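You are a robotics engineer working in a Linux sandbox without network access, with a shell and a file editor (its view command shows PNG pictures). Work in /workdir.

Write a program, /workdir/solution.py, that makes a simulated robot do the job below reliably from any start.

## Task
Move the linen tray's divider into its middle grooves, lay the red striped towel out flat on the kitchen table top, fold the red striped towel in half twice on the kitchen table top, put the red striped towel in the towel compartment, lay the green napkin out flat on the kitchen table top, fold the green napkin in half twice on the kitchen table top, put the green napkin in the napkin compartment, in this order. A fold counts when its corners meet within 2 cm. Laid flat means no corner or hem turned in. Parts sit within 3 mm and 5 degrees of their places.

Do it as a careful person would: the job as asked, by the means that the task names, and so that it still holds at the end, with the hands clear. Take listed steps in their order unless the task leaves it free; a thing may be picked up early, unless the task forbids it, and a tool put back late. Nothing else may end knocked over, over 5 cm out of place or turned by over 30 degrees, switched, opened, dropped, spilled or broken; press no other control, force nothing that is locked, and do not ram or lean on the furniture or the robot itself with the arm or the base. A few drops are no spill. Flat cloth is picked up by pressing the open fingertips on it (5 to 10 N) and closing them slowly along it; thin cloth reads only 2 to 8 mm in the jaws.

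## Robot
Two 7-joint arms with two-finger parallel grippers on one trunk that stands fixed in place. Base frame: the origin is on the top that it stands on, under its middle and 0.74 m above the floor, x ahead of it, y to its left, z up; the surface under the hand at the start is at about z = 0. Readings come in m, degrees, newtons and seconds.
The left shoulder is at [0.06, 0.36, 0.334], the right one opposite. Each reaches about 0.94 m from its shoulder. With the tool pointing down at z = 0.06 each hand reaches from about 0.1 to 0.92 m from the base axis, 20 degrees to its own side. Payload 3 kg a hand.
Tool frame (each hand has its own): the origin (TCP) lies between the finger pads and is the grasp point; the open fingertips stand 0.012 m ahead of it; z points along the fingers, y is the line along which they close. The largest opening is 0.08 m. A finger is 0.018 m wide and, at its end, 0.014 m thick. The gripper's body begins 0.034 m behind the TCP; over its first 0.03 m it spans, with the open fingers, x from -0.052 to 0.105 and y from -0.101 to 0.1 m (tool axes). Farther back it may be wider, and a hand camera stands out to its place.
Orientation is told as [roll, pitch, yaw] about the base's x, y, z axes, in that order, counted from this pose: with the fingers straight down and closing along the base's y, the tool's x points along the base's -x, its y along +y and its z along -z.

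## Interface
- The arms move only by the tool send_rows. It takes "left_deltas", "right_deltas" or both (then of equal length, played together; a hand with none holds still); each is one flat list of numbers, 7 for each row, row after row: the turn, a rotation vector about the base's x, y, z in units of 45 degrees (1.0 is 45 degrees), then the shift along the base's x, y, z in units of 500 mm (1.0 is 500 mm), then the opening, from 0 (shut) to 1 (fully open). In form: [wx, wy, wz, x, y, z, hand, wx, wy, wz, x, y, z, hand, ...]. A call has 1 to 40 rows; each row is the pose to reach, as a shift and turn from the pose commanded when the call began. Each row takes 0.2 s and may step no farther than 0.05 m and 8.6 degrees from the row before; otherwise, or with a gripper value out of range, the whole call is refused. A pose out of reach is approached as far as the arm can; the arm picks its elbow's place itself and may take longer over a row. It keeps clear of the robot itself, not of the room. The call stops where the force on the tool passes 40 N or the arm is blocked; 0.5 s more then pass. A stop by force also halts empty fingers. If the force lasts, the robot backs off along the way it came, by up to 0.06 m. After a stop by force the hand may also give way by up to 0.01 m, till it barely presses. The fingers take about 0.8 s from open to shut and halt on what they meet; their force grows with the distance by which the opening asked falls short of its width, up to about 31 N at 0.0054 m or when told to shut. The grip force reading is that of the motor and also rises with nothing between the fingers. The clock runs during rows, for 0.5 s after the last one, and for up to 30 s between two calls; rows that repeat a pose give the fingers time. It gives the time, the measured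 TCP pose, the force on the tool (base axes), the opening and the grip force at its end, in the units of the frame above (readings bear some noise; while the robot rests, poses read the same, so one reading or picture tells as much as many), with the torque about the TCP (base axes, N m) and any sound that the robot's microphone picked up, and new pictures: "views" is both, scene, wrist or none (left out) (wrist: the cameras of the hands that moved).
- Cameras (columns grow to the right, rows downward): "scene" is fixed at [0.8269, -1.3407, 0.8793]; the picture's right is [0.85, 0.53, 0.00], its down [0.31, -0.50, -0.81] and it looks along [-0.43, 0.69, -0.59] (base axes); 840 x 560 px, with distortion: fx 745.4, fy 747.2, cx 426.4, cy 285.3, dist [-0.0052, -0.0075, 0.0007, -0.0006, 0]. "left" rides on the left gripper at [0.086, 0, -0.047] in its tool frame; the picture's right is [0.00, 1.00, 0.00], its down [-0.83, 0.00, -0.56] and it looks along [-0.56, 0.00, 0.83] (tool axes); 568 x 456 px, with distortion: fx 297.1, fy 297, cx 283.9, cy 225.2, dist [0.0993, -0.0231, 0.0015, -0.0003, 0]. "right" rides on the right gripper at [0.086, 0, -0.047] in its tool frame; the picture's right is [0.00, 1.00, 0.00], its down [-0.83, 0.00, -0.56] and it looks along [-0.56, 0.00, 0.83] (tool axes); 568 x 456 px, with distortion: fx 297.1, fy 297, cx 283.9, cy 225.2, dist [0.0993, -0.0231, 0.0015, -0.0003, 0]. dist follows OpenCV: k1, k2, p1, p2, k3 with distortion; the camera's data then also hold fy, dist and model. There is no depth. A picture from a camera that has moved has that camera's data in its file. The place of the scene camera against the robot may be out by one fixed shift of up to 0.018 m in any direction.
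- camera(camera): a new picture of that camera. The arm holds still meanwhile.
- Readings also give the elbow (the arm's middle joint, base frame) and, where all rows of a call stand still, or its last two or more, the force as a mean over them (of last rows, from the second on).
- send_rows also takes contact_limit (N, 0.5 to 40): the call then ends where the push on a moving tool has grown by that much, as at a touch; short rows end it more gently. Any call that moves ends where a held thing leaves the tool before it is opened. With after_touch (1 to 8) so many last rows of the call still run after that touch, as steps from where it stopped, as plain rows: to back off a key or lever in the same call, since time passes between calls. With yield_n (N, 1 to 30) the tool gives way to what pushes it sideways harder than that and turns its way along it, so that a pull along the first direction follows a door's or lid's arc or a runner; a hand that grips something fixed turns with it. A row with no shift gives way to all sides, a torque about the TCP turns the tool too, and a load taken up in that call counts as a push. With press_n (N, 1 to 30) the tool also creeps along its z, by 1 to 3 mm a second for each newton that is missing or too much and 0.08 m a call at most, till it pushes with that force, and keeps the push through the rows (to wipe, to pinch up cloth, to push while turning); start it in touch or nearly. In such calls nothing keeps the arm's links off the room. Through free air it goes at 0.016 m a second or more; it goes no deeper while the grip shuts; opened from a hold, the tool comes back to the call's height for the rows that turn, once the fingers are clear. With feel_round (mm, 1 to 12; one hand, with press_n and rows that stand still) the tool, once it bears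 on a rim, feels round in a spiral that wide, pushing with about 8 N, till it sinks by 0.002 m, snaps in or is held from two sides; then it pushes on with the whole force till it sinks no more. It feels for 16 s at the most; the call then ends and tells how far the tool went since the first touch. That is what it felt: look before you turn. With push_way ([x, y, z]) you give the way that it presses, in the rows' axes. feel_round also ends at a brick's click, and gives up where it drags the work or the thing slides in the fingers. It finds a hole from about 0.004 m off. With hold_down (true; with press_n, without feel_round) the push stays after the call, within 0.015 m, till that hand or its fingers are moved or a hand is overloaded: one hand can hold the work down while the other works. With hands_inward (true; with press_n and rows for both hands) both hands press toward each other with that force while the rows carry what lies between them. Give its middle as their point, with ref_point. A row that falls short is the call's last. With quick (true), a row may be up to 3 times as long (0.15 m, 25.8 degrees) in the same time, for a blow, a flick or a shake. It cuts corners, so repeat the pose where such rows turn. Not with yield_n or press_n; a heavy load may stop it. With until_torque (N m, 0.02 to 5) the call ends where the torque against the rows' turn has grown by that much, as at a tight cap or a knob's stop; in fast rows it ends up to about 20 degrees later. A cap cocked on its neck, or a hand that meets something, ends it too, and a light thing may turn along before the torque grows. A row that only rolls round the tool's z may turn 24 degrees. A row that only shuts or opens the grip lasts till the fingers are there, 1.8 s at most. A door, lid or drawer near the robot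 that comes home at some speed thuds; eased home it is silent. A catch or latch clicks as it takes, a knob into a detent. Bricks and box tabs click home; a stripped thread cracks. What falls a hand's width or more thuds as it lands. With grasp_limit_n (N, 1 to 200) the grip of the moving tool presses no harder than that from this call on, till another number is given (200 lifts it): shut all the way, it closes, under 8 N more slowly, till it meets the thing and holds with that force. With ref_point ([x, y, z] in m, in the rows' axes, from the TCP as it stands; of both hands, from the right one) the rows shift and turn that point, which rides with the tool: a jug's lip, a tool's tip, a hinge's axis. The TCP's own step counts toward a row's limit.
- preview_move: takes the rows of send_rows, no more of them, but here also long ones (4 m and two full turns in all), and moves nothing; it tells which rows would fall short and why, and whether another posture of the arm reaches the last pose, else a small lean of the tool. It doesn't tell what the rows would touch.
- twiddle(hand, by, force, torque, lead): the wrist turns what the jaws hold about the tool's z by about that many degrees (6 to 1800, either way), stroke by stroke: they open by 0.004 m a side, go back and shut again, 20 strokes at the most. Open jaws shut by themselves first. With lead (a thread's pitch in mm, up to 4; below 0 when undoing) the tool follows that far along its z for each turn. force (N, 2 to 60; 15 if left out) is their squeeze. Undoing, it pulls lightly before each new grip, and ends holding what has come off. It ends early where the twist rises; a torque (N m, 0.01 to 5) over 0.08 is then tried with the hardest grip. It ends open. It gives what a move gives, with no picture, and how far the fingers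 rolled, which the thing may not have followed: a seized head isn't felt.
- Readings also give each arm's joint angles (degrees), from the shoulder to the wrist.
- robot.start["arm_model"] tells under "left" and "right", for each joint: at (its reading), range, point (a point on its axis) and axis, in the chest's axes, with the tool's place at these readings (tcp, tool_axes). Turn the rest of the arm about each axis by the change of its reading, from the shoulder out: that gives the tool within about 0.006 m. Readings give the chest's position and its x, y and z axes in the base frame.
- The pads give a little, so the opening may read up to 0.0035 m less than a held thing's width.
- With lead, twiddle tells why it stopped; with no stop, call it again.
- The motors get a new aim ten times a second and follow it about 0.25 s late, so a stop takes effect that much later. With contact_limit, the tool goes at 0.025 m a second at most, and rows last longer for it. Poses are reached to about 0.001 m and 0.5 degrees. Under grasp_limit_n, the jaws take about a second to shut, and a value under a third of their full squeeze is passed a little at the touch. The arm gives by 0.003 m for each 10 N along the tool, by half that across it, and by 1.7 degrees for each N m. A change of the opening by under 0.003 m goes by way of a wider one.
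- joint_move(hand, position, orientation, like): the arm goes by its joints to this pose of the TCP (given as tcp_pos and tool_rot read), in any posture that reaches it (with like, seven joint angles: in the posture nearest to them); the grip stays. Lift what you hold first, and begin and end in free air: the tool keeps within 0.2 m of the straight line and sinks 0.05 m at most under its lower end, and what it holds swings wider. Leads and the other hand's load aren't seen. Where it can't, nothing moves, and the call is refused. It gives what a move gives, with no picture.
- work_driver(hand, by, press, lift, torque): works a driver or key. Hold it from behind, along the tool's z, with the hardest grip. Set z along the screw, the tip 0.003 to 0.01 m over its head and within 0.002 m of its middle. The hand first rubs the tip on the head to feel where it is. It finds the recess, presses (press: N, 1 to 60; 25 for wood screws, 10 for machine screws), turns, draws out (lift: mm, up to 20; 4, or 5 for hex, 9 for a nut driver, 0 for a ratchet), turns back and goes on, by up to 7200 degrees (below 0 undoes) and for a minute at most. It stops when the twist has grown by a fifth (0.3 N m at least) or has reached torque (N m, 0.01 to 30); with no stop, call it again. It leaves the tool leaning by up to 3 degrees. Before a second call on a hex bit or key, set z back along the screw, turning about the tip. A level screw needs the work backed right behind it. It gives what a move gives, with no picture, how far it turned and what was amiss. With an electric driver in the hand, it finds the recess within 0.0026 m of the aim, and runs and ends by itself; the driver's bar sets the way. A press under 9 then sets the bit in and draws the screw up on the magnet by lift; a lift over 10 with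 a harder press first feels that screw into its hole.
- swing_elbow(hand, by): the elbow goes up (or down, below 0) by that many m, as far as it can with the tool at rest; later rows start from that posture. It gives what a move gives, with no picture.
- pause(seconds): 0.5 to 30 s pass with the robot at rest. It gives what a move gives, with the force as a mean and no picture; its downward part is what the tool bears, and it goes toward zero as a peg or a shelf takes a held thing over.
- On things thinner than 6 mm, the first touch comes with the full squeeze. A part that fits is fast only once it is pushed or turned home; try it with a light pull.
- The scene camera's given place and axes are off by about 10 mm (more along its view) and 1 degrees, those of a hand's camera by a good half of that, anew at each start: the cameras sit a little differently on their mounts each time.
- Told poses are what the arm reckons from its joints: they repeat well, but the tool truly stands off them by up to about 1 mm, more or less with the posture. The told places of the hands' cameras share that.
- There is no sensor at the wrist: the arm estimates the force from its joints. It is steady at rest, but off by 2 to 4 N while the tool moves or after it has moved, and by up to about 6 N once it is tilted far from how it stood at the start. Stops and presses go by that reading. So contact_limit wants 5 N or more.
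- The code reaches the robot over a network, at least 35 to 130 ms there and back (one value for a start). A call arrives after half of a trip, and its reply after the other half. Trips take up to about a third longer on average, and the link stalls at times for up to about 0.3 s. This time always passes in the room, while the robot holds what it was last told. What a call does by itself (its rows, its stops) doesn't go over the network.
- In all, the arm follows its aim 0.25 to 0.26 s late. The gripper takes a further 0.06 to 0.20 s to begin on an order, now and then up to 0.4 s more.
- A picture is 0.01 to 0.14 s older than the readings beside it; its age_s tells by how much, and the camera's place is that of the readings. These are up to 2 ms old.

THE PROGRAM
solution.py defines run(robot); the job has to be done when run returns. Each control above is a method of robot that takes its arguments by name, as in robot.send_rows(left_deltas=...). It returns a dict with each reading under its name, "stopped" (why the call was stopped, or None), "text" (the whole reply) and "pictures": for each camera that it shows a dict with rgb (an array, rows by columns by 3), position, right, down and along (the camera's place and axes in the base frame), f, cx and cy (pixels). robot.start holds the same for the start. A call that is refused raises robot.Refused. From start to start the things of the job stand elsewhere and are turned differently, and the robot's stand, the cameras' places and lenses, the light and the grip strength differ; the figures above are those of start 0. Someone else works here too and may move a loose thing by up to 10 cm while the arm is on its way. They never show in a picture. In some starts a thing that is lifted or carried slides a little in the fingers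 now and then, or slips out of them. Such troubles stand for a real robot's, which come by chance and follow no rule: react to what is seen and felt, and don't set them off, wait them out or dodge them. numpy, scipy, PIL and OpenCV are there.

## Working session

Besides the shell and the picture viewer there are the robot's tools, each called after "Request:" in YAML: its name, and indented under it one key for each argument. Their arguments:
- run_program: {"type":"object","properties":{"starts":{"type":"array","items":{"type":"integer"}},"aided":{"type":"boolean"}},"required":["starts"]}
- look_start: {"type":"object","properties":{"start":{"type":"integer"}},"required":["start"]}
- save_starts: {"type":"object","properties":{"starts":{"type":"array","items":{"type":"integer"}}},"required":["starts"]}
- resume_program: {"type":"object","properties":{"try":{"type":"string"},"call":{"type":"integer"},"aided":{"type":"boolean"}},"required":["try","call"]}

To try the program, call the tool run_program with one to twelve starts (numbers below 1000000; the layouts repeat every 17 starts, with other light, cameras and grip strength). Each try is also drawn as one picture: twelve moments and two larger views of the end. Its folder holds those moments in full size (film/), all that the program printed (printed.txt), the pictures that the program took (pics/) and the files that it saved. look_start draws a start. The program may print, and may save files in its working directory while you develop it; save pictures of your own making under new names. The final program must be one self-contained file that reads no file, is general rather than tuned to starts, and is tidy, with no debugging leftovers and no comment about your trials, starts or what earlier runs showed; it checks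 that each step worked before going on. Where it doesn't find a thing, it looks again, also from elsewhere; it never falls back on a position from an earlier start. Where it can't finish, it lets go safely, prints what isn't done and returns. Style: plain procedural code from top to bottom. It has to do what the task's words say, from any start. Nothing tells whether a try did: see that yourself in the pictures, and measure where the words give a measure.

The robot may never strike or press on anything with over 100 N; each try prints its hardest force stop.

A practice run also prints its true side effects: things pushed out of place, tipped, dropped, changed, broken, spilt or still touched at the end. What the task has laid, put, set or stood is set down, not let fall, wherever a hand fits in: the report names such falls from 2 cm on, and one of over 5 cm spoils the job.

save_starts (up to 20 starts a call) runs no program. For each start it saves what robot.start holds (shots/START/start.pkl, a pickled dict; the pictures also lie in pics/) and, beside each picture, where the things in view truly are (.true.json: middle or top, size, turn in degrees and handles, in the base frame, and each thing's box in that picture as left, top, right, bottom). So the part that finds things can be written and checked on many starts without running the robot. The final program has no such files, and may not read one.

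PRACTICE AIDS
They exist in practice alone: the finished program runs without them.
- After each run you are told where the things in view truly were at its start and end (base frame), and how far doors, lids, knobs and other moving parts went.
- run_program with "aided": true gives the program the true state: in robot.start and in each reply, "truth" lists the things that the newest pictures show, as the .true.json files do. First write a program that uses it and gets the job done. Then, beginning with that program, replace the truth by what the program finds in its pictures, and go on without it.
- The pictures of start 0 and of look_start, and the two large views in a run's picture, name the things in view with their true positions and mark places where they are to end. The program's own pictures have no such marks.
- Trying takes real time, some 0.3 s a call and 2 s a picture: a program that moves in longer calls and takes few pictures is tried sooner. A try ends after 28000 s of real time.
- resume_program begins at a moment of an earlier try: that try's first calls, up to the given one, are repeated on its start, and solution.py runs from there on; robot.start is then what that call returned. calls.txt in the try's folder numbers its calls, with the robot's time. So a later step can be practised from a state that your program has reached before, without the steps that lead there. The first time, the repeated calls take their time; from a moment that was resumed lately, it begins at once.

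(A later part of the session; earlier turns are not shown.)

View /workdir/tmp/grid0.jpg

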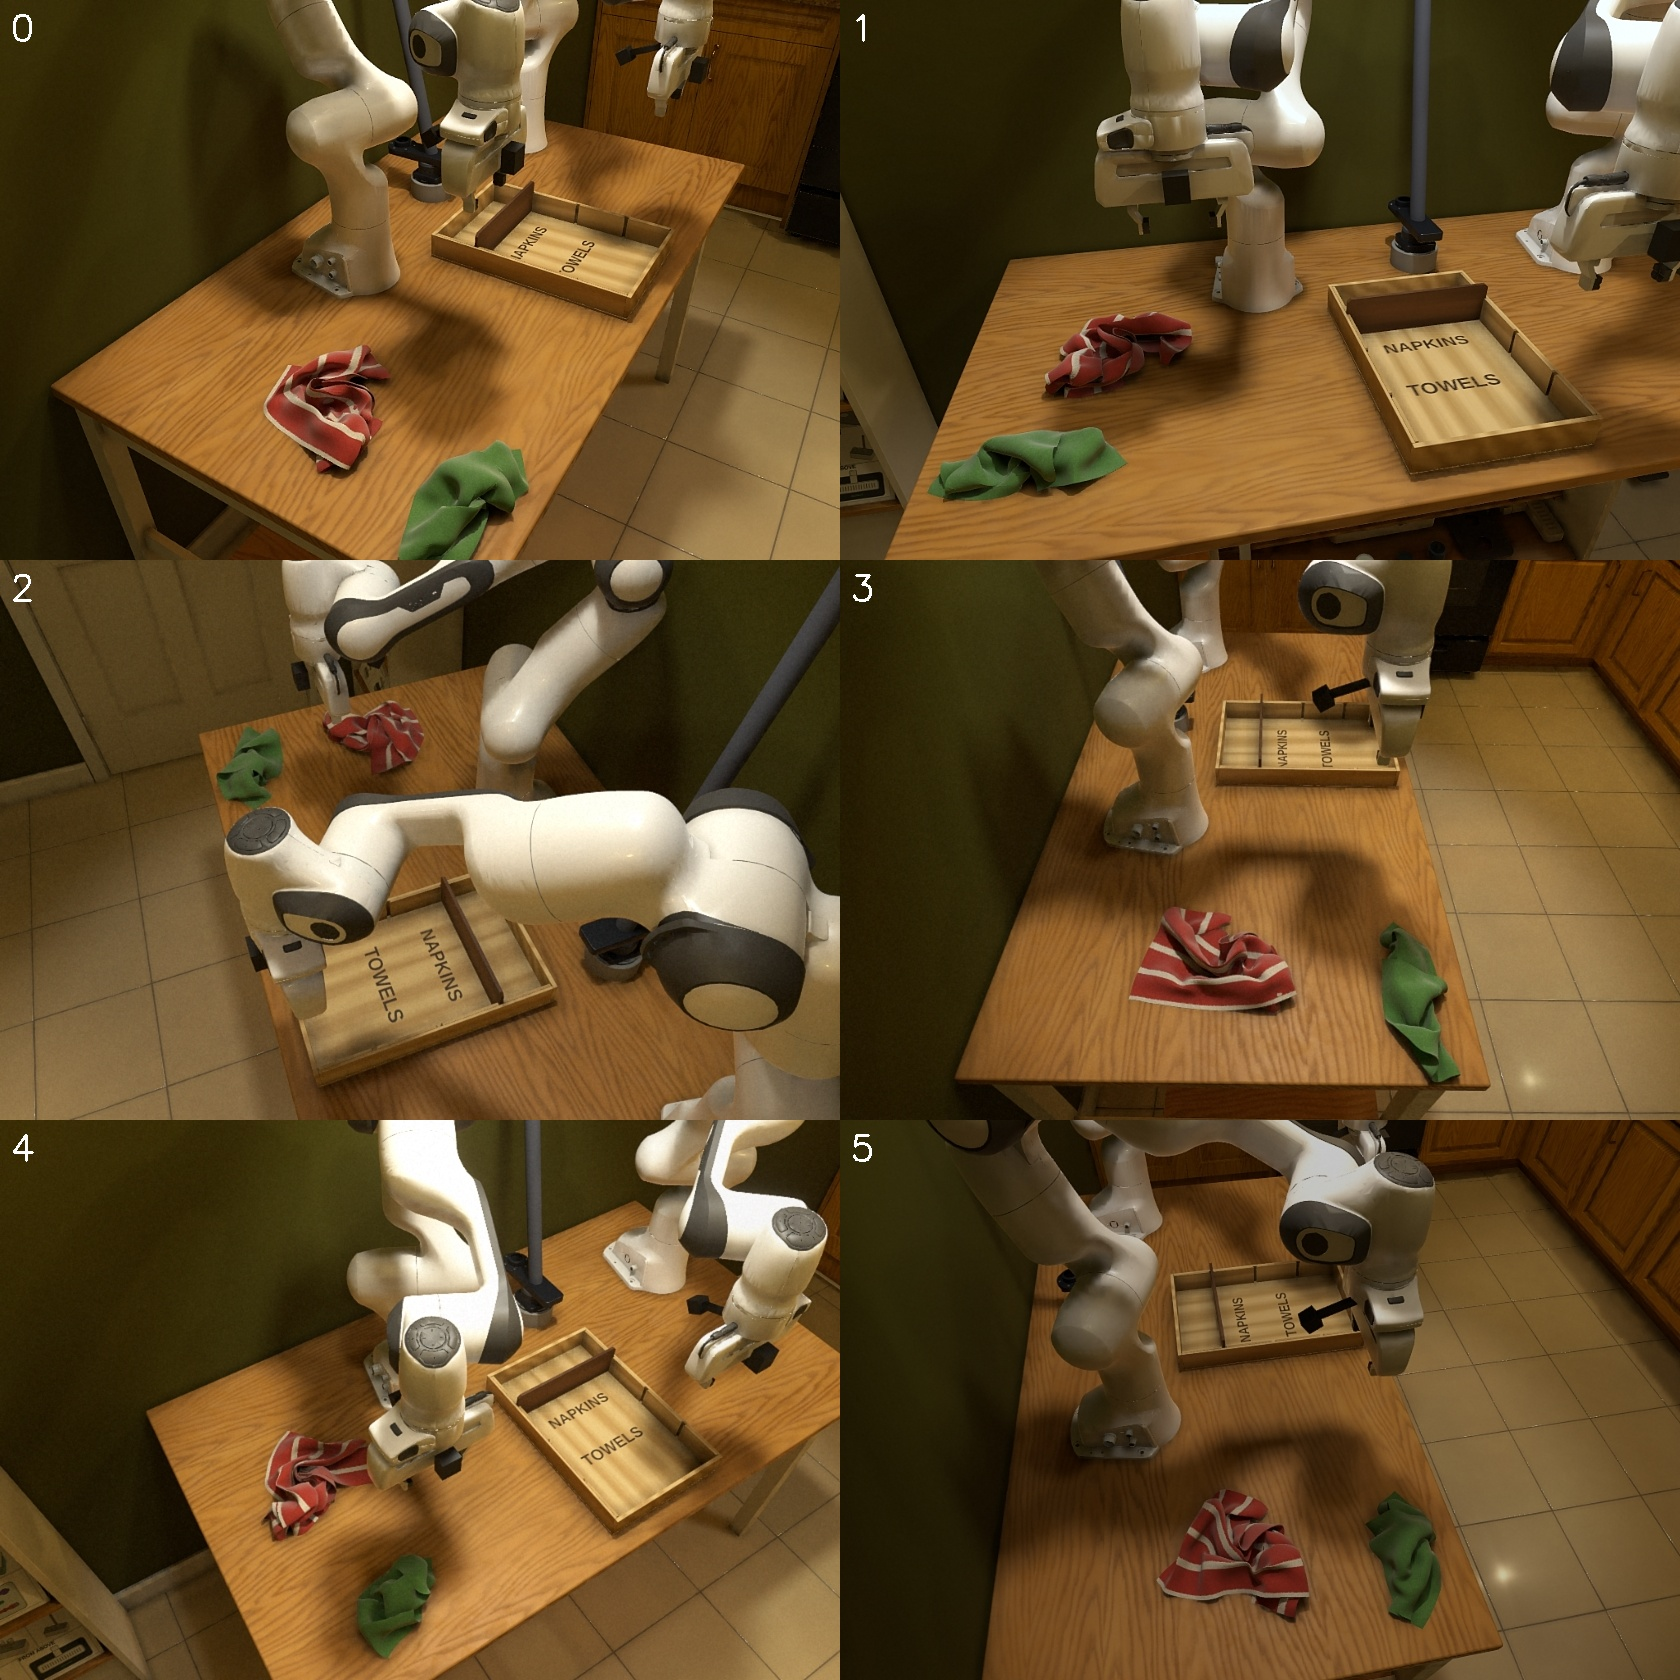

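View /workdir/tmp/grid1.jpg

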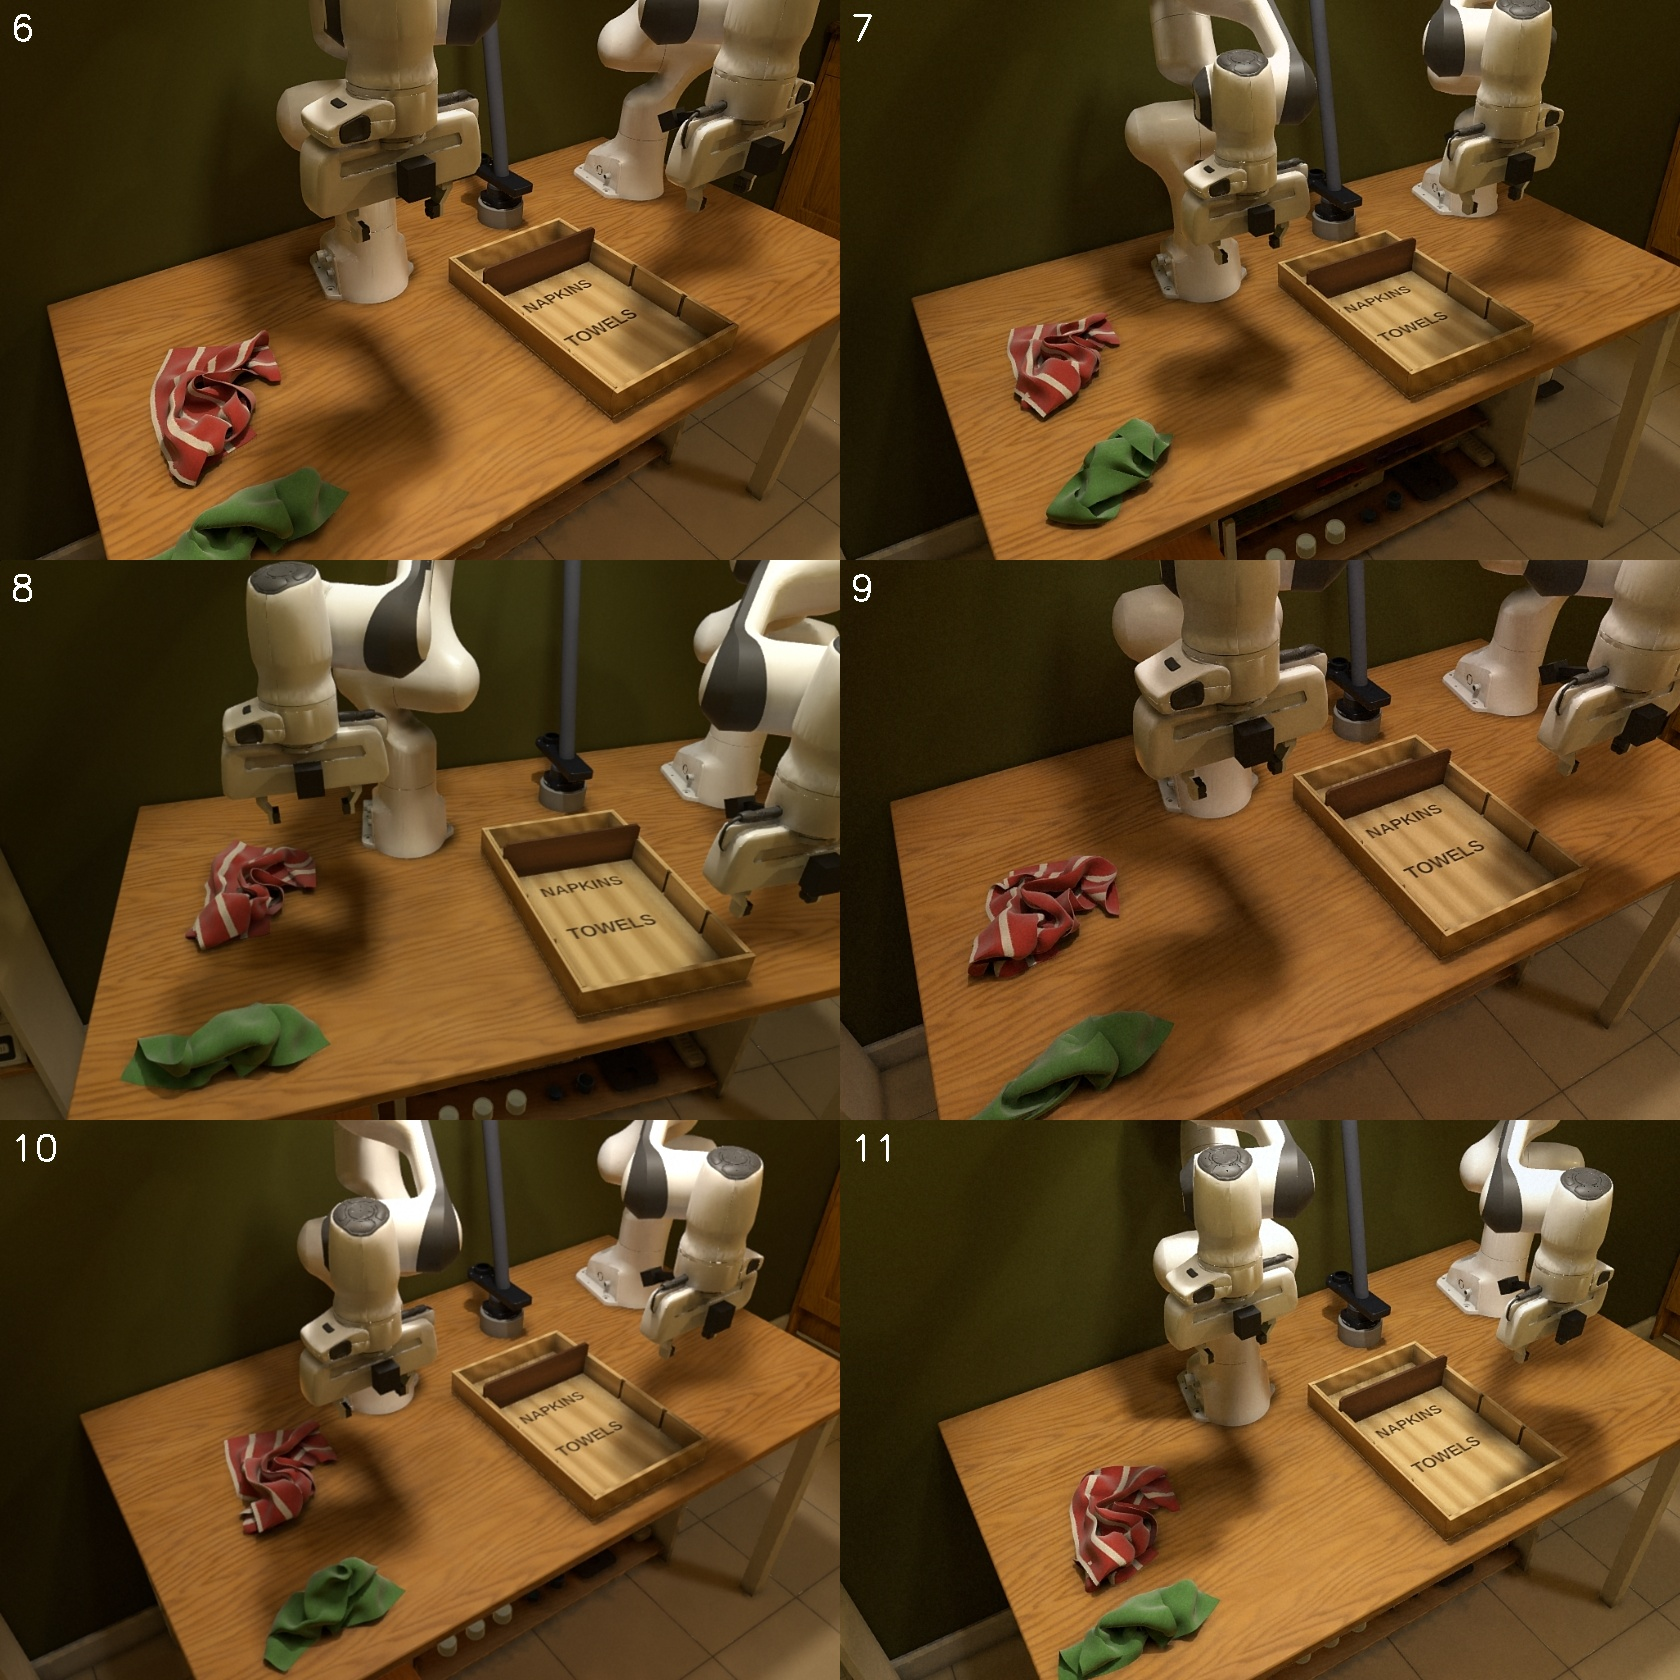

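View /workdir/tmp/grid2.jpg

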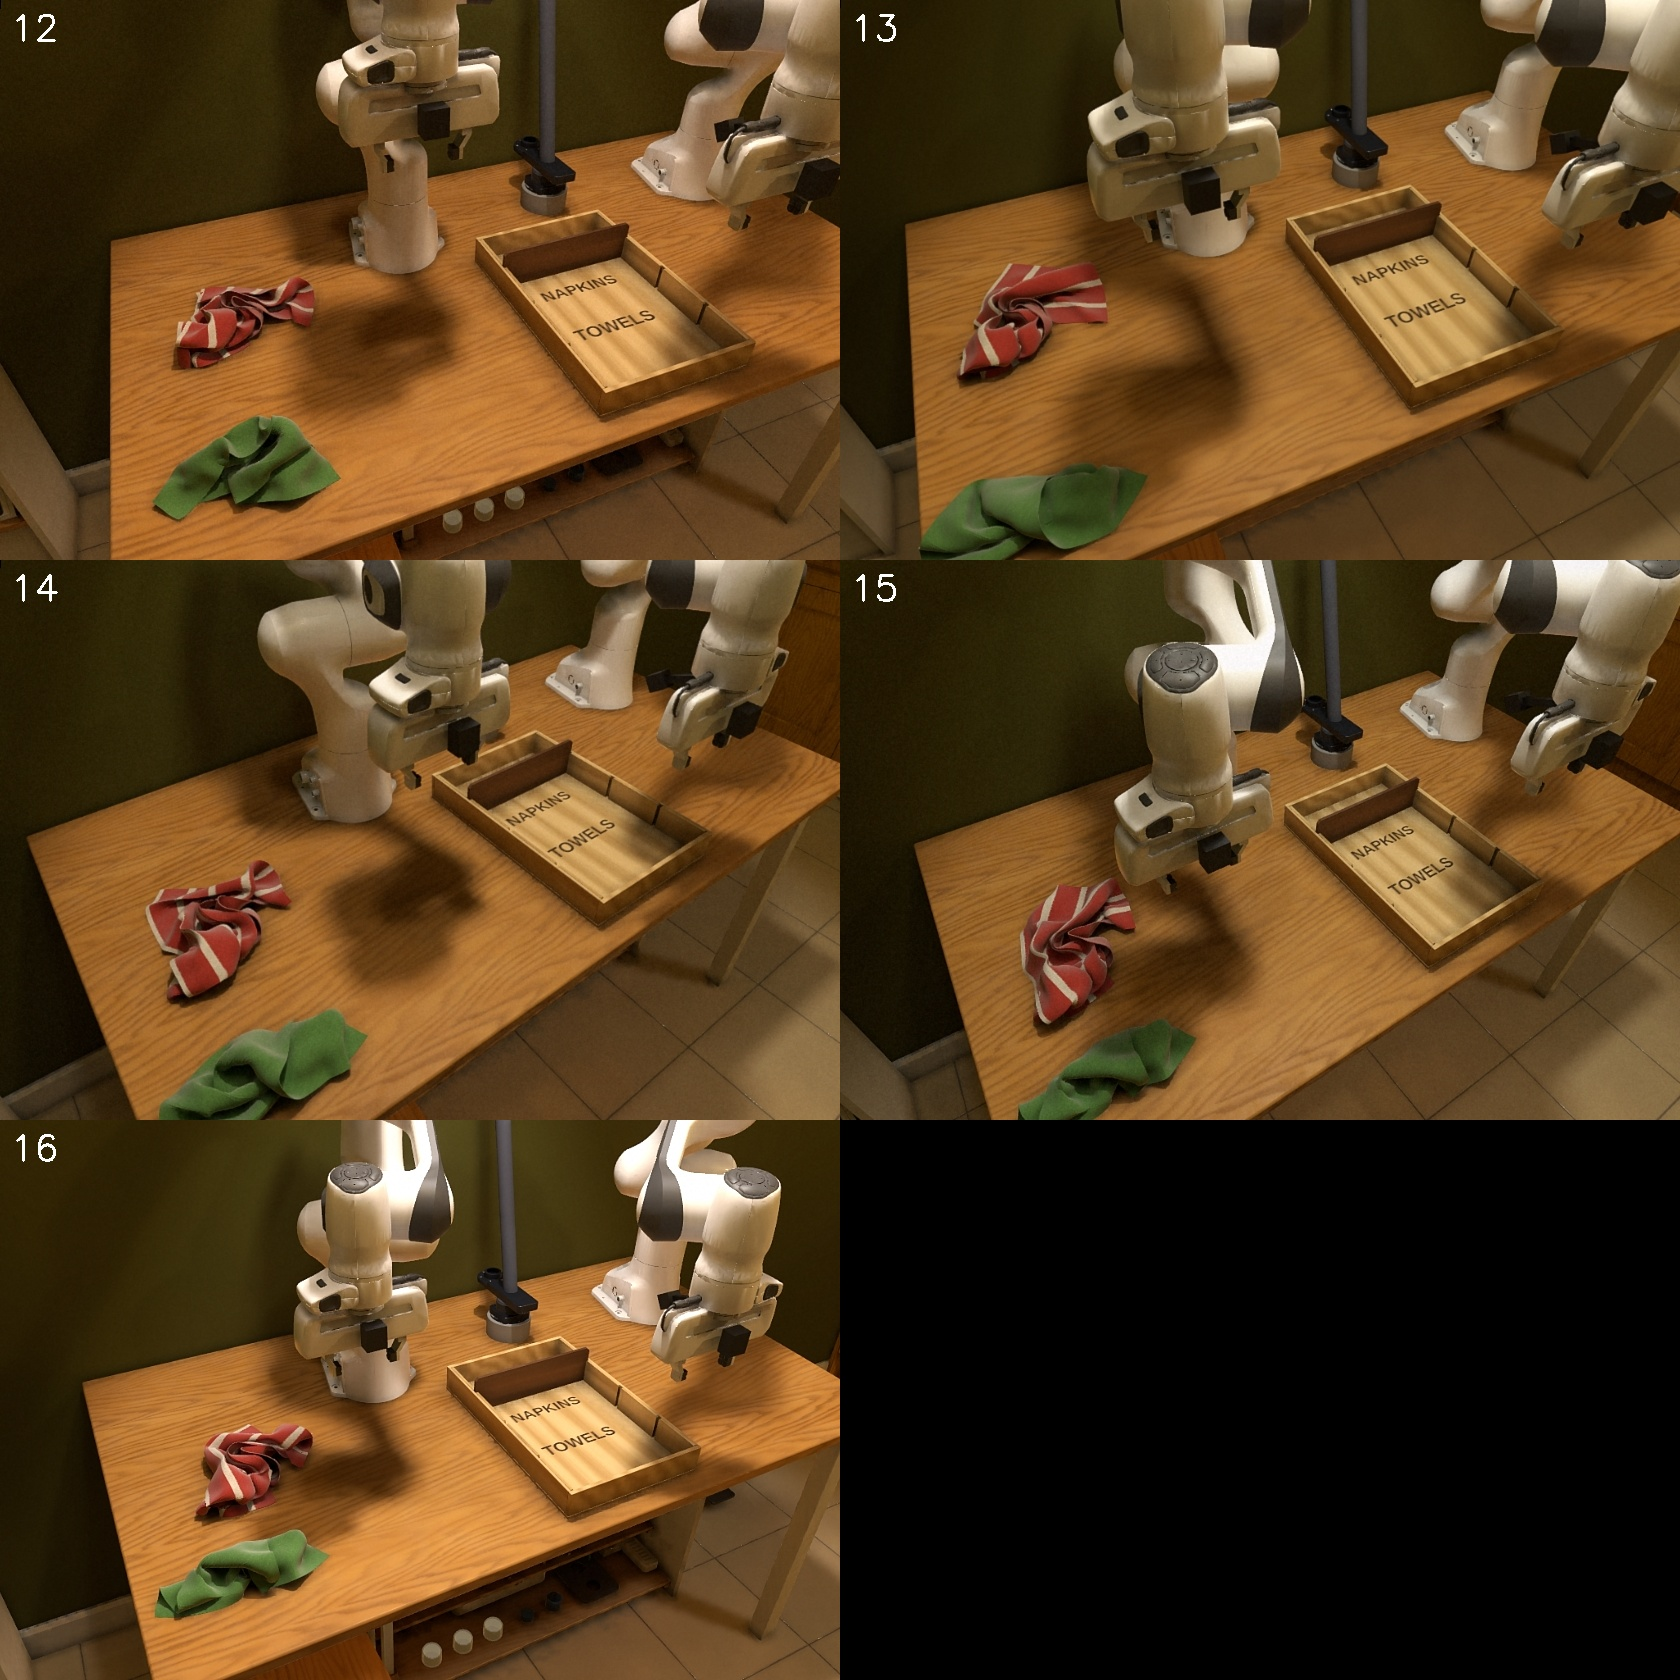

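```bash
mkdir -p /workdir/dev && cd /workdir/dev && cat > base.py <<'EOF'
import time, pickle
import numpy as np, cv2
from scipy.spatial.transform import Rotation as Rot

R0 = np.diag([-1.0, 1.0, -1.0])
S = {}

def rot(roll=0, pitch=0, yaw=0):
    return Rot.from_euler('xyz', [roll, pitch, yaw], degrees=True).as_matrix() @ R0

def rpy(R):
    return Rot.from_matrix(R @ R0).as_euler('xyz', degrees=True)

def note(r):
    if 'left_tcp_pos' in r or 'right_tcp_pos' in r:
        S['last'] = {**S.get('last', {}), **r}
    return r

def init(robot):
    S['robot'] = robot
    note(robot.start)
    S['open'] = {h: (1.0 if S['last'][h + '_gripper_width'] > 0.07 else 0.0 if S['last'][h + '_gripper_width'] < 0.012 else S['last'][h + '_gripper_width'] / 0.08) for h in ('left', 'right')}
    S['t0'] = time.time(); S['n'] = 0

def pos(h): return np.array(S['last'][h + '_tcp_pos'], float)
def ori(h): return rot(*S['last'][h + '_tool_rot'])

def log(tag, r=None):
    L = S['last']
    print(f"[{time.time()-S['t0']:.0f}s clk {L['clock']:.1f}] {tag}", 'STOP ' + str(r.get('stopped')) if r and r.get('stopped') else '', flush=True)

def show(h):
    L = S['last']
    print('   ', h, L[h+'_tcp_pos'], L[h+'_tool_rot'], 'F', L[h+'_contact_force'], 'w', L[h+'_gripper_width'], 'g', L[h+'_grasp_force'], 'q', L[h+'_joint angles'], flush=True)

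def plan(ways, step=0.045, turn=8.0):
    """ways: {hand: [(pos, R, open), ...]} equal length -> {hand: [(p, R, o)]}"""
    cur = {h: (pos(h), ori(h), S['open'][h]) for h in ways}
    out = {h: [] for h in ways}
    for k in range(len(next(iter(ways.values())))):
        n = 1; tg = {}
        for h in ways:
            p, R, o = ways[h][k]
            p = cur[h][0] if p is None else np.array(p, float)
            R = cur[h][1] if R is None else R
            o = cur[h][2] if o is None else o
            w = Rot.from_matrix(R @ cur[h][1].T).as_rotvec()
            tg[h] = (p, R, o, w)
            n = max(n, int(np.ceil(np.linalg.norm(p - cur[h][0]) / step - 1e-6)), int(np.ceil(np.degrees(np.linalg.norm(w)) / turn - 1e-6)))
        for h in ways:
            p, R, o, w = tg[h]
            for i in range(1, n + 1):
                f = i / n
                out[h].append((cur[h][0] + f * (p - cur[h][0]), Rot.from_rotvec(f * w).as_matrix() @ cur[h][1], cur[h][2] + f * (o - cur[h][2])))
            cur[h] = (p, R, o)
    return out

def deltas(h, rows):
    p0, Ra = pos(h), ori(h)
    d = []
    for p, R, o in rows:
        d += list(Rot.from_matrix(R @ Ra.T).as_rotvec() / (np.pi / 4)) + list((p - p0) / 0.5) + [min(1, max(0, o))]
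    return [float(x) for x in d]

def play(rows, **kw):
    n = len(next(iter(rows.values())))
    views = kw.pop('views', None)
    for a in range(0, n, 40):
        args = {h + '_deltas': deltas(h, rows[h][a:a + 40]) for h in rows}
        if views and a + 40 >= n: args['views'] = views
        r = note(S['robot'].send_rows(**args, **kw))
        for h in rows: S['open'][h] = rows[h][a:a + 40][-1][2]
        if r['stopped']: break
    return r

def go(ways, step=0.045, turn=8.0, **kw):
    return play(plan(ways, step, turn), **kw)

def mv(h, p=None, R=None, o=None, **kw):
    return go({h: [(p, R, o)]}, **kw)

def snap(cam, name=None):
    r = S['robot'].camera(camera=cam)
    p = r['pictures'][cam]
    S['truth'] = r.get('truth')
    S['n'] += 1
    pickle.dump({'pic': p, 'truth': r.get('truth'), 'last': {k: v for k, v in S['last'].items() if k not in ('pictures',)}}, open(f"s{S['n']:03d}_{name or cam}.pkl", 'wb'))
    return p

def thing(name, truth=None):
    t = truth or S['truth']
    if isinstance(t, dict): t = t.get('things', t)
    for x in t:
        if x['name'] == name: return x
EOF
cat > e1.py <<'EOF'
def run(robot):
    init(robot)
    print(type(robot.start['truth']), robot.start['truth'])
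    tw = thing('red striped towel', robot.start['truth'])
    r = mv('right', [0.26, -0.68, 0.30], rot(0, 34, 0)); log('look', r); show('right')
    snap('right'); log('pic')
    c = np.array(tw['own_corners'][3])
    print(r['text'])
    p = c + np.array([0.015, -0.008, 0]); p[2] = 0.03
    r = go({'right': [([p[0], p[1], 0.12], rot(0, 0, -90), 0.5), (p, None, None)]}); log('above', r); show('right')
    r = mv('right', [p[0], p[1], 0.0], contact_limit=6); log('touch', r); show('right'); print(r['text'])
    snap('right'); log('pic')
    rows = {'right': [(pos('right'), ori('right'), o) for o in [0.5, 0.5, 0.42, 0.34, 0.26, 0.18, 0.1, 0.0, 0, 0]]}
    r = play(rows, press_n=7); log('pinch', r); show('right'); print(r['text'])
    snap('right'); log('pic')
    r = go({'right': [([p[0], p[1], 0.2], None, None), ([0.35, -0.6, 0.55], None, None)]}); log('lift', r); show('right')
    snap('right'); log('pic'); print(S['truth'])
    snap('scene'); log('pic'); print(S['truth'])
    r = mv('left', [0.45, -0.1, 0.25], rot(0, -40, -100)); log('left', r); show('left')
    snap('left'); log('pic'); print(S['truth'])
    r = note(robot.pause(seconds=5)); log('pause', r)
EOF
cat base.py e1.py > ../solution.py
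```

```text
(no output)
```

Request:
run_program:
  starts: [0]
  aided: true

```text
start 0: the program ran to its end; ended at 24 s after 13 calls; force stops 1, the hardest at 40 N; side effects: red towel is still touched; picture: runs/002_start0/film.png
truly, at the start (base frame, m): tray divider middle [0.243, -0.097, 0.045], turned 90.0 degrees; red striped towel middle [0.242, -0.696, 0.016], its own corners [[0.243, -0.768, 0.003], [0.321, -0.677, 0.001], [0.282, -0.594, 0.01], [0.106, -0.653, 0.002]], 27% lying open; towel compartment top [0.457, -0.097, 0.006], turned 90.0 degrees; green napkin middle [0.517, -0.743, 0.021], its own corners [[0.494, -0.744, 0.001], [0.532, -0.615, 0.001], [0.465, -0.693, 0.001], [0.52, -0.891, 0.002]], 24% lying open; napkin compartment top [0.249, -0.097, 0.006], turned 90.0 degrees; linen tray middle [0.353, -0.097, 0.028], turned 90.0 degrees
truly, at the end (base frame, m): tray divider middle [0.243, -0.097, 0.045], turned 90.0 degrees; red striped towel middle [0.35, -0.606, 0.282], its own corners [[0.413, -0.638, 0.151], [0.347, -0.605, 0.033], [0.295, -0.607, 0.271], [0.349, -0.595, 0.537]], 14% lying open; kitchen table top top [0.198, -0.182, 0.0], turned 90.0 degrees; towel compartment top [0.457, -0.097, 0.006], turned 90.0 degrees; green napkin middle [0.517, -0.743, 0.021], its own corners [[0.494, -0.744, 0.001], [0.532, -0.615, 0.001], [0.465, -0.693, 0.001], [0.52, -0.891, 0.002]], 24% lying open; napkin compartment top [0.249, -0.097, 0.006], turned 90.0 degrees; linen tray middle [0.353, -0.097, 0.028], turned 90.0 degrees
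': [0.243, -0.097, 0.045], 'size': [0.264, 0.006, 0.078], 'yaw': 90.0, 'tilt': 0, 'foot_top_z': [0.006, 0.084]}, {'name': 'red striped towel', 'centre': [0.367, -0.608, 0.283], 'corners': [[0.342, -0.515, 0.241], [0.301, -0.67, 0.121], [0.398, -0.709, 0.155], [0.458, -0.553, 0.153]], 'top_z': 0.55, 'own_corners': [[0.411, -0.697, 0.156], [0.419, -0.614, 0.039], [0.353, -0.618, 0.27], [0.35, -0.594, 0.537]], 'lies_open': 0.15}, {'name': 'towel compartment', 'top': [0.457, -0.097, 0.006], 'size': [0.254, 0.196], 'yaw': 90.0}, {'name': 'green napkin', 'centre': [0.517, -0.743, 0.021], 'corners': [[0.532, -0.615, 0.001], [0.476, -0.867, 0.014], [0.542, -0.896, 0.018], [0.542, -0.628, 0.001]], 'top_z': 0.06, 'own_corners': [[0.494, -0.744, 0.001], [0.532, -0.615, 0.001], [0.465, -0.693, 0.001], [0.52, -0.891, 0.002]], 'lies_open': 0.24}, {'name': 'napkin compartment', 'top': [0.249, -0.097, 0.006], 'size': [0.254, 0.196], 'yaw': 90.0}, {'name': 'linen tray', 'centre': [0.353, -0.097, 0.028], 'size': [0.276, 0.424, 0.055], 'yaw': 90.0, 'tilt': 0, 'foot_top_z': [0.0, 0.055]}]
[63s clk 18.3] left 
    left [0.4504, -0.1003, 0.2501] [-0.2, -40.1, -99.9] F [1.2, -2.9, 1.5] w 0.08 g 0.0 q [29.9, 9.6, 15.9, 125.6, 58.8, 35.0, -101.8]
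[65s clk 18.3] pic 
[{'name': 'tray divider', 'centre': [0.243, -0.097, 0.045], 'size': [0.264, 0.006, 0.078], 'yaw': 90.0, 'tilt': 0, 'foot_top_z': [0.006, 0.084]}, {'name': 'red striped towel', 'centre': [0.355, -0.604, 0.282], 'corners': [[0.351, -0.506, 0.242], [0.295, -0.692, 0.118], [0.402, -0.662, 0.145], [0.433, -0.529, 0.188]], 'top_z': 0.55, 'own_corners': [[0.419, -0.632, 0.152], [0.36, -0.602, 0.034], [0.289, -0.606, 0.271], [0.349, -0.595, 0.537]], 'lies_open': 0.14}, {'name': 'kitchen table top', 'top': [0.198, -0.182, 0.0], 'size': [1.415, 0.8], 'yaw': 90.0}, {'name': 'towel compartment', 'top': [0.457, -0.097, 0.006], 'size': [0.254, 0.196], 'yaw': 90.0}, {'name': 'green napkin', 'centre': [0.517, -0.743, 0.021], 'corners': [[0.532, -0.615, 0.001], [0.476, -0.867, 0.014], [0.542, -0.896, 0.018], [0.542, -0.628, 0.001]], 'top_z': 0.06, 'own_corners': [[0.494, -0.744, 0.001], [0.532, -0.615, 0.001], [0.465, -0.693, 0.001], [0.52, -0.891, 0.002]], 'lies_open': 0.24}, {'name': 'napkin compartment', 'top': [0.249, -0.097, 0.006], 'size': [0.254, 0.196], 'yaw': 90.0}, {'name': 'linen tray', 'centre': [0.353, -0.097, 0.028], 'size': [0.276, 0.424, 0.055], 'yaw': 90.0, 'tilt': 0, 'foot_top_z': [0.0, 0.055]}]
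[77s clk 24.0] pause
```

```bash
cd /workdir; ls -R runs/002_start0; cat runs/002_start0/calls.txt; grep -v "^\[{" runs/002_start0/printed.txt | cut -c1-400
```

```text
runs/002_start0:
calls.txt
film
film.png
pics
printed.txt
s001_right.pkl
s002_right.pkl
s003_right.pkl
s004_right.pkl
s005_scene.pkl
s006_left.pkl
solution.py

runs/002_start0/film:
00_0s.png
01_0s.png
02_6s.png
03_6s.png
04_15s.png
05_15s.png
06_15s.png
07_15s.png
08_24s.png
09_24s.png
10_24s.png
11_24s.png

runs/002_start0/pics:
000_left.json
000_left.png
000_right.json
000_right.png
000_scene.json
000_scene.png
002_right.json
002_right.png
006_right.json
006_right.png
008_right.json
008_right.png
011_right.json
011_right.png
012_scene.json
012_scene.png
014_left.json
014_left.png
1 1.8 s send_rows
2 1.9 s camera
3 5.7 s send_rows
4 7.4 s send_rows
5 7.5 s camera
6 10.6 s send_rows
7 10.7 s camera
8 14.6 s send_rows
9 14.7 s camera
10 14.8 s camera
11 18.3 s send_rows
12 18.4 s camera
13 24.0 s pause
<class 'list'> [{'name': 'tray divider', 'centre': [0.243, -0.097, 0.045], 'size': [0.264, 0.006, 0.078], 'yaw': 90.0, 'tilt': 0, 'foot_top_z': [0.006, 0.084]}, {'name': 'red striped towel', 'centre': [0.242, -0.696, 0.016], 'corners': [[0.217, -0.559, 0.005], [0.106, -0.653, 0.002], [0.153, -0.764, 0.001], [0.337, -0.789, 0.005]], 'top_z': 0.055, 'own_corners': [[0.243, -0.768, 0.003], [0.321, -0
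[2s clk 1.8] look 
    right [0.2603, -0.6802, 0.2998] [0.2, 34.1, 0.0] F [2.1, -0.4, 1.3] w 0.08 g 0.2 q [-32.8, -13.3, -12.7, 137.3, -26.1, 82.7, -34.8]
[4s clk 1.8] pic 
clock: 1.8
left_tcp_pos: [0.5155, -0.011, 0.3415]
left_tool_rot: [0.0, 0.0, 0.0]
left_contact_force: [0.5, 0.5, 0.0]
left_ft_torque: [-0.07, 0.0, 0.0]
left_gripper_width: 0.08
left_grasp_force: 0.0
left_joint angles: [35.9, 6.3, 3.4, 109.1, -0.4, 64.5, 39.4]
left_elbow: [0.152, 0.2881, 0.639]
right_tcp_pos: [0.2603, -0.6802, 0.2998]
right_tool_rot: [0.2, 34.1, 0.0]
right_contact_force: [2.1, -0.4, 1.3]
right_ft_torque: [-0.05, 0.17, 0.03]
right_gripper_width: 0.08
right_grasp_force: 0.2
right_joint angles: [-32.8, -13.3, -12.7, 137.3, -26.1, 82.7, -34.8]
right_elbow: [0.055, -0.3781, 0.66]
right joints allow a turn about the tool's z of: [150.0, -180.0]
chest position: [-0.0001, -0.0, 0.3339]
chest axes: [[1.0, -0.0001, 0.0], [0.0001, 1.0, 0.0001], [0.0, -0.0001, 1.0]]
[9s clk 5.7] above 
    right [0.1202, -0.6616, 0.0303] [-0.2, -0.2, -90.1] F [-0.4, 0.7, 1.4] w 0.04 g 0.1 q [-69.1, 13.6, 0.9, 166.8, 39.5, -0.7, -17.6]
[15s clk 7.4] touch STOP stopped in row 1 (right hand): the force on the tool changed by as much as was asked; the commanded pose now lies on the row's line, as far along as the tool got
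    right [0.1215, -0.6616, 0.0138] [0.3, -0.1, -89.9] F [1.3, -0.4, 11.9] w 0.04 g 0.2 q [-79.5, 18.5, 10.9, 165.3, 41.1, -4.8, -20.3]
clock: 7.4
left_tcp_pos: [0.5155, -0.011, 0.3416]
left_tool_rot: [0.0, 0.0, 0.0]
left_contact_force: [0.3, -1.8, 1.0]
left_ft_torque: [0.07, -0.03, 0.04]
left_gripper_width: 0.08
left_grasp_force: 0.2
left_joint angles: [35.9, 6.4, 3.4, 109.1, -0.4, 64.5, 39.4]
left_elbow: [0.152, 0.2881, 0.639]
right_tcp_pos: [0.1215, -0.6616, 0.0138]
right_tool_rot: [0.3, -0.1, -89.9]
right_contact_force: [1.3, -0.4, 11.9]
right_ft_torque: [0.13, 0.09, 0.07]
right_gripper_width: 0.04
right_grasp_force: 0.2
right_joint angles: [-79.5, 18.5, 10.9, 165.3, 41.1, -4.8, -20.3]
right_elbow: [0.1081, -0.5311, 0.608]
right joints allow a turn about the tool's z of: [170.0, -280.0]
chest position: [-0.0001, -0.0, 0.3339]
chest axes: [[1.0, 0.0, 0.0], [0.0, 1.0, 0.0001], [0.0, -0.0001, 1.0]]
stopped in row 1 (right hand): the force on the tool changed by as much as was asked; the commanded pose now lies on the row's line, as far along as the tool got
[17s clk 7.4] pic 
[29s clk 10.6] pinch STOP stopped in row 10 (right hand): the force on the tool passed its limit at 40 N (the readings are from after the stop); the commanded pose is now the measured one
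    right [0.1214, -0.6614, 0.0142] [0.1, 0.0, -89.7] F [-0.2, 1.3, 1.6] w 0.0019 g 31.0 q [-77.9, 18.2, 9.5, 165.3, 41.1, -4.4, -20.2]
clock: 10.6
left_tcp_pos: [0.5155, -0.011, 0.3415]
left_tool_rot: [0.0, 0.0, 0.0]
left_contact_force: [1.9, -2.3, 0.6]
left_mean force: [0.55, -2.15, 1.29]
left_ft_torque: [0.15, 0.13, 0.08]
left_gripper_width: 0.08
left_grasp_force: 0.0
left_joint angles: [35.9, 6.4, 3.4, 109.1, -0.4, 64.6, 39.4]
left_elbow: [0.152, 0.2881, 0.639]
right_tcp_pos: [0.1214, -0.6614, 0.0142]
right_tool_rot: [0.1, 0.0, -89.7]
right_contact_force: [-0.2, 1.3, 1.6]
right_mean force: [1.04, 1.39, 7.11]
right_ft_torque: [-0.14, -0.04, 0.04]
right_gripper_width: 0.0019
right_grasp_force: 31.0
right_joint angles: [-77.9, 18.2, 9.5, 165.3, 41.1, -4.4, -20.2]
right_elbow: [0.1101, -0.5289, 0.6091]
right joints allow a turn about the tool's z of: [170.0, -280.0]
chest position: [-0.0001, -0.0, 0.3339]
chest axes: [[1.0, 0.0, 0.0], [0.0, 1.0, 0.0001], [0.0, -0.0001, 1.0]]
stops so far: 1, the hardest at 40 N
stopped in row 10 (right hand): the force on the tool passed its limit at 40 N (the readings are from after the stop); the commanded pose is now the measured one
[31s clk 10.6] pic 
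[48s clk 14.6] lift 
    right [0.3503, -0.6001, 0.5488] [-0.2, -0.2, -89.7] F [-0.9, 2.8, 0.0] w 0.0019 g 30.9 q [-40.0, -30.4, 0.4, 116.7, 0.0, 93.8, 50.0]
[50s clk 14.6] pic 
[52s clk 14.6] pic 
[63s clk 18.3] left 
    left [0.4504, -0.1003, 0.2501] [-0.2, -40.1, -99.9] F [1.2, -2.9, 1.5] w 0.08 g 0.0 q [29.9, 9.6, 15.9, 125.6, 58.8, 35.0, -101.8]
[65s clk 18.3] pic 
[77s clk 24.0] pause 
```

View /workdir/runs/002_start0/film.png

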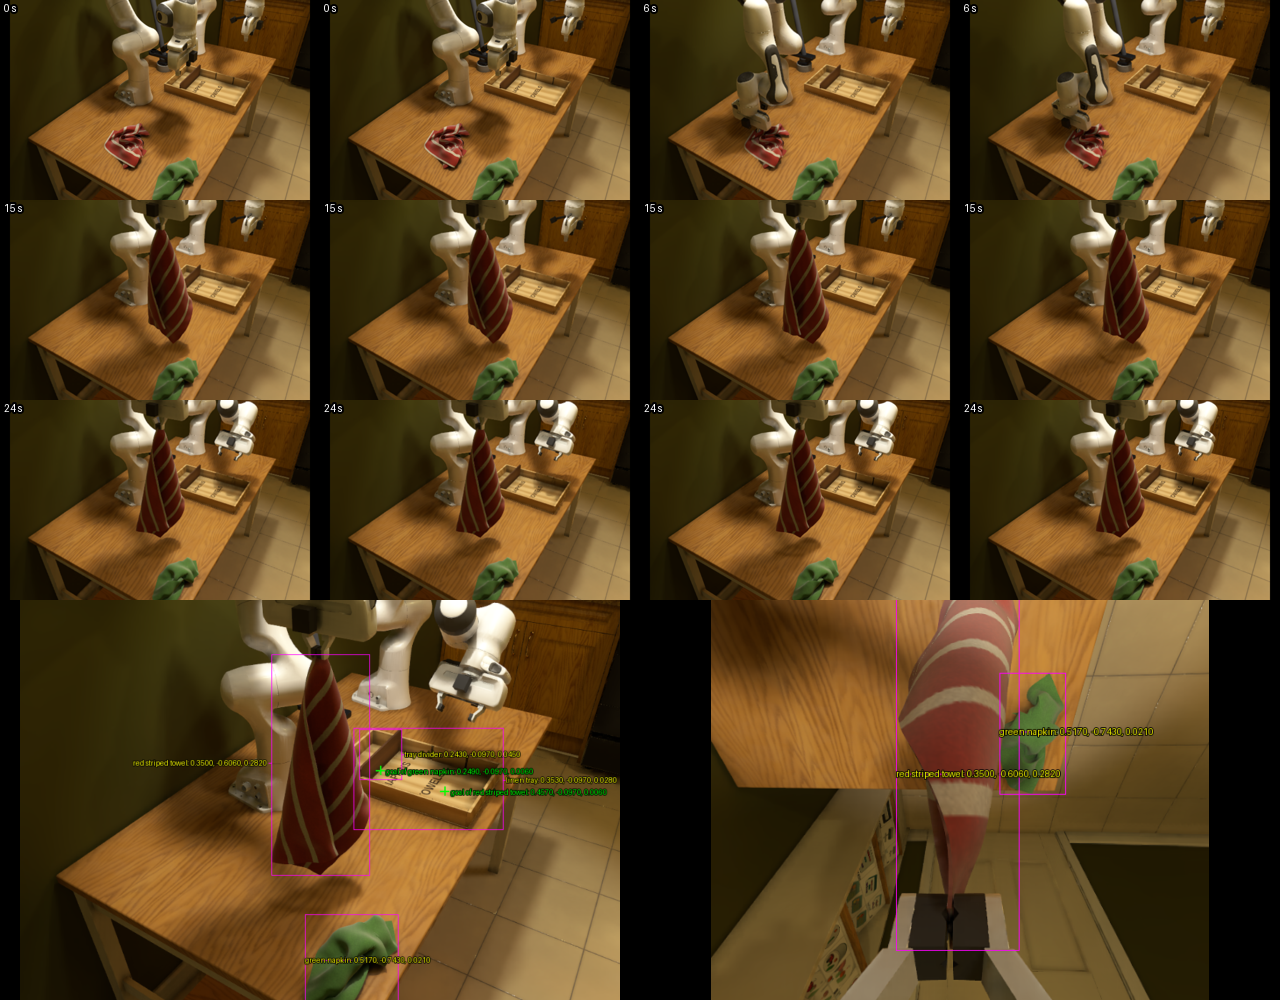

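```bash
cd /workdir; cat > dev/mont.py <<'EOF'
import sys, cv2, numpy as np
out = sys.argv[1]; cols = int(sys.argv[2]); W = int(sys.argv[3]); fs = sys.argv[4:]
ims = []
for f in fs:
    im = cv2.imread(f)
    im = cv2.resize(im, (W, int(im.shape[0] * W / im.shape[1])), interpolation=cv2.INTER_AREA if W < im.shape[1] else cv2.INTER_CUBIC)
    cv2.putText(im, f.split('/')[-1][:-4], (4, 14), 0, 0.45, (255, 255, 0), 1)
    ims.append(im)
H = max(i.shape[0] for i in ims)
ims = [np.pad(i, ((0, H - i.shape[0]), (0, 0), (0, 0))) for i in ims]
while len(ims) % cols: ims.append(ims[0] * 0)
cv2.imwrite(out, np.vstack([np.hstack(ims[r:r + cols]) for r in range(0, len(ims), cols)]), [cv2.IMWRITE_JPEG_QUALITY, 92])
EOF
cd runs/002_start0/pics; python3 /workdir/dev/mont.py /workdir/tmp/m.jpg 3 568 002_right.png 006_right.png 008_right.png 011_right.png 012_scene.png 014_left.png
```

```text
(no output)
```

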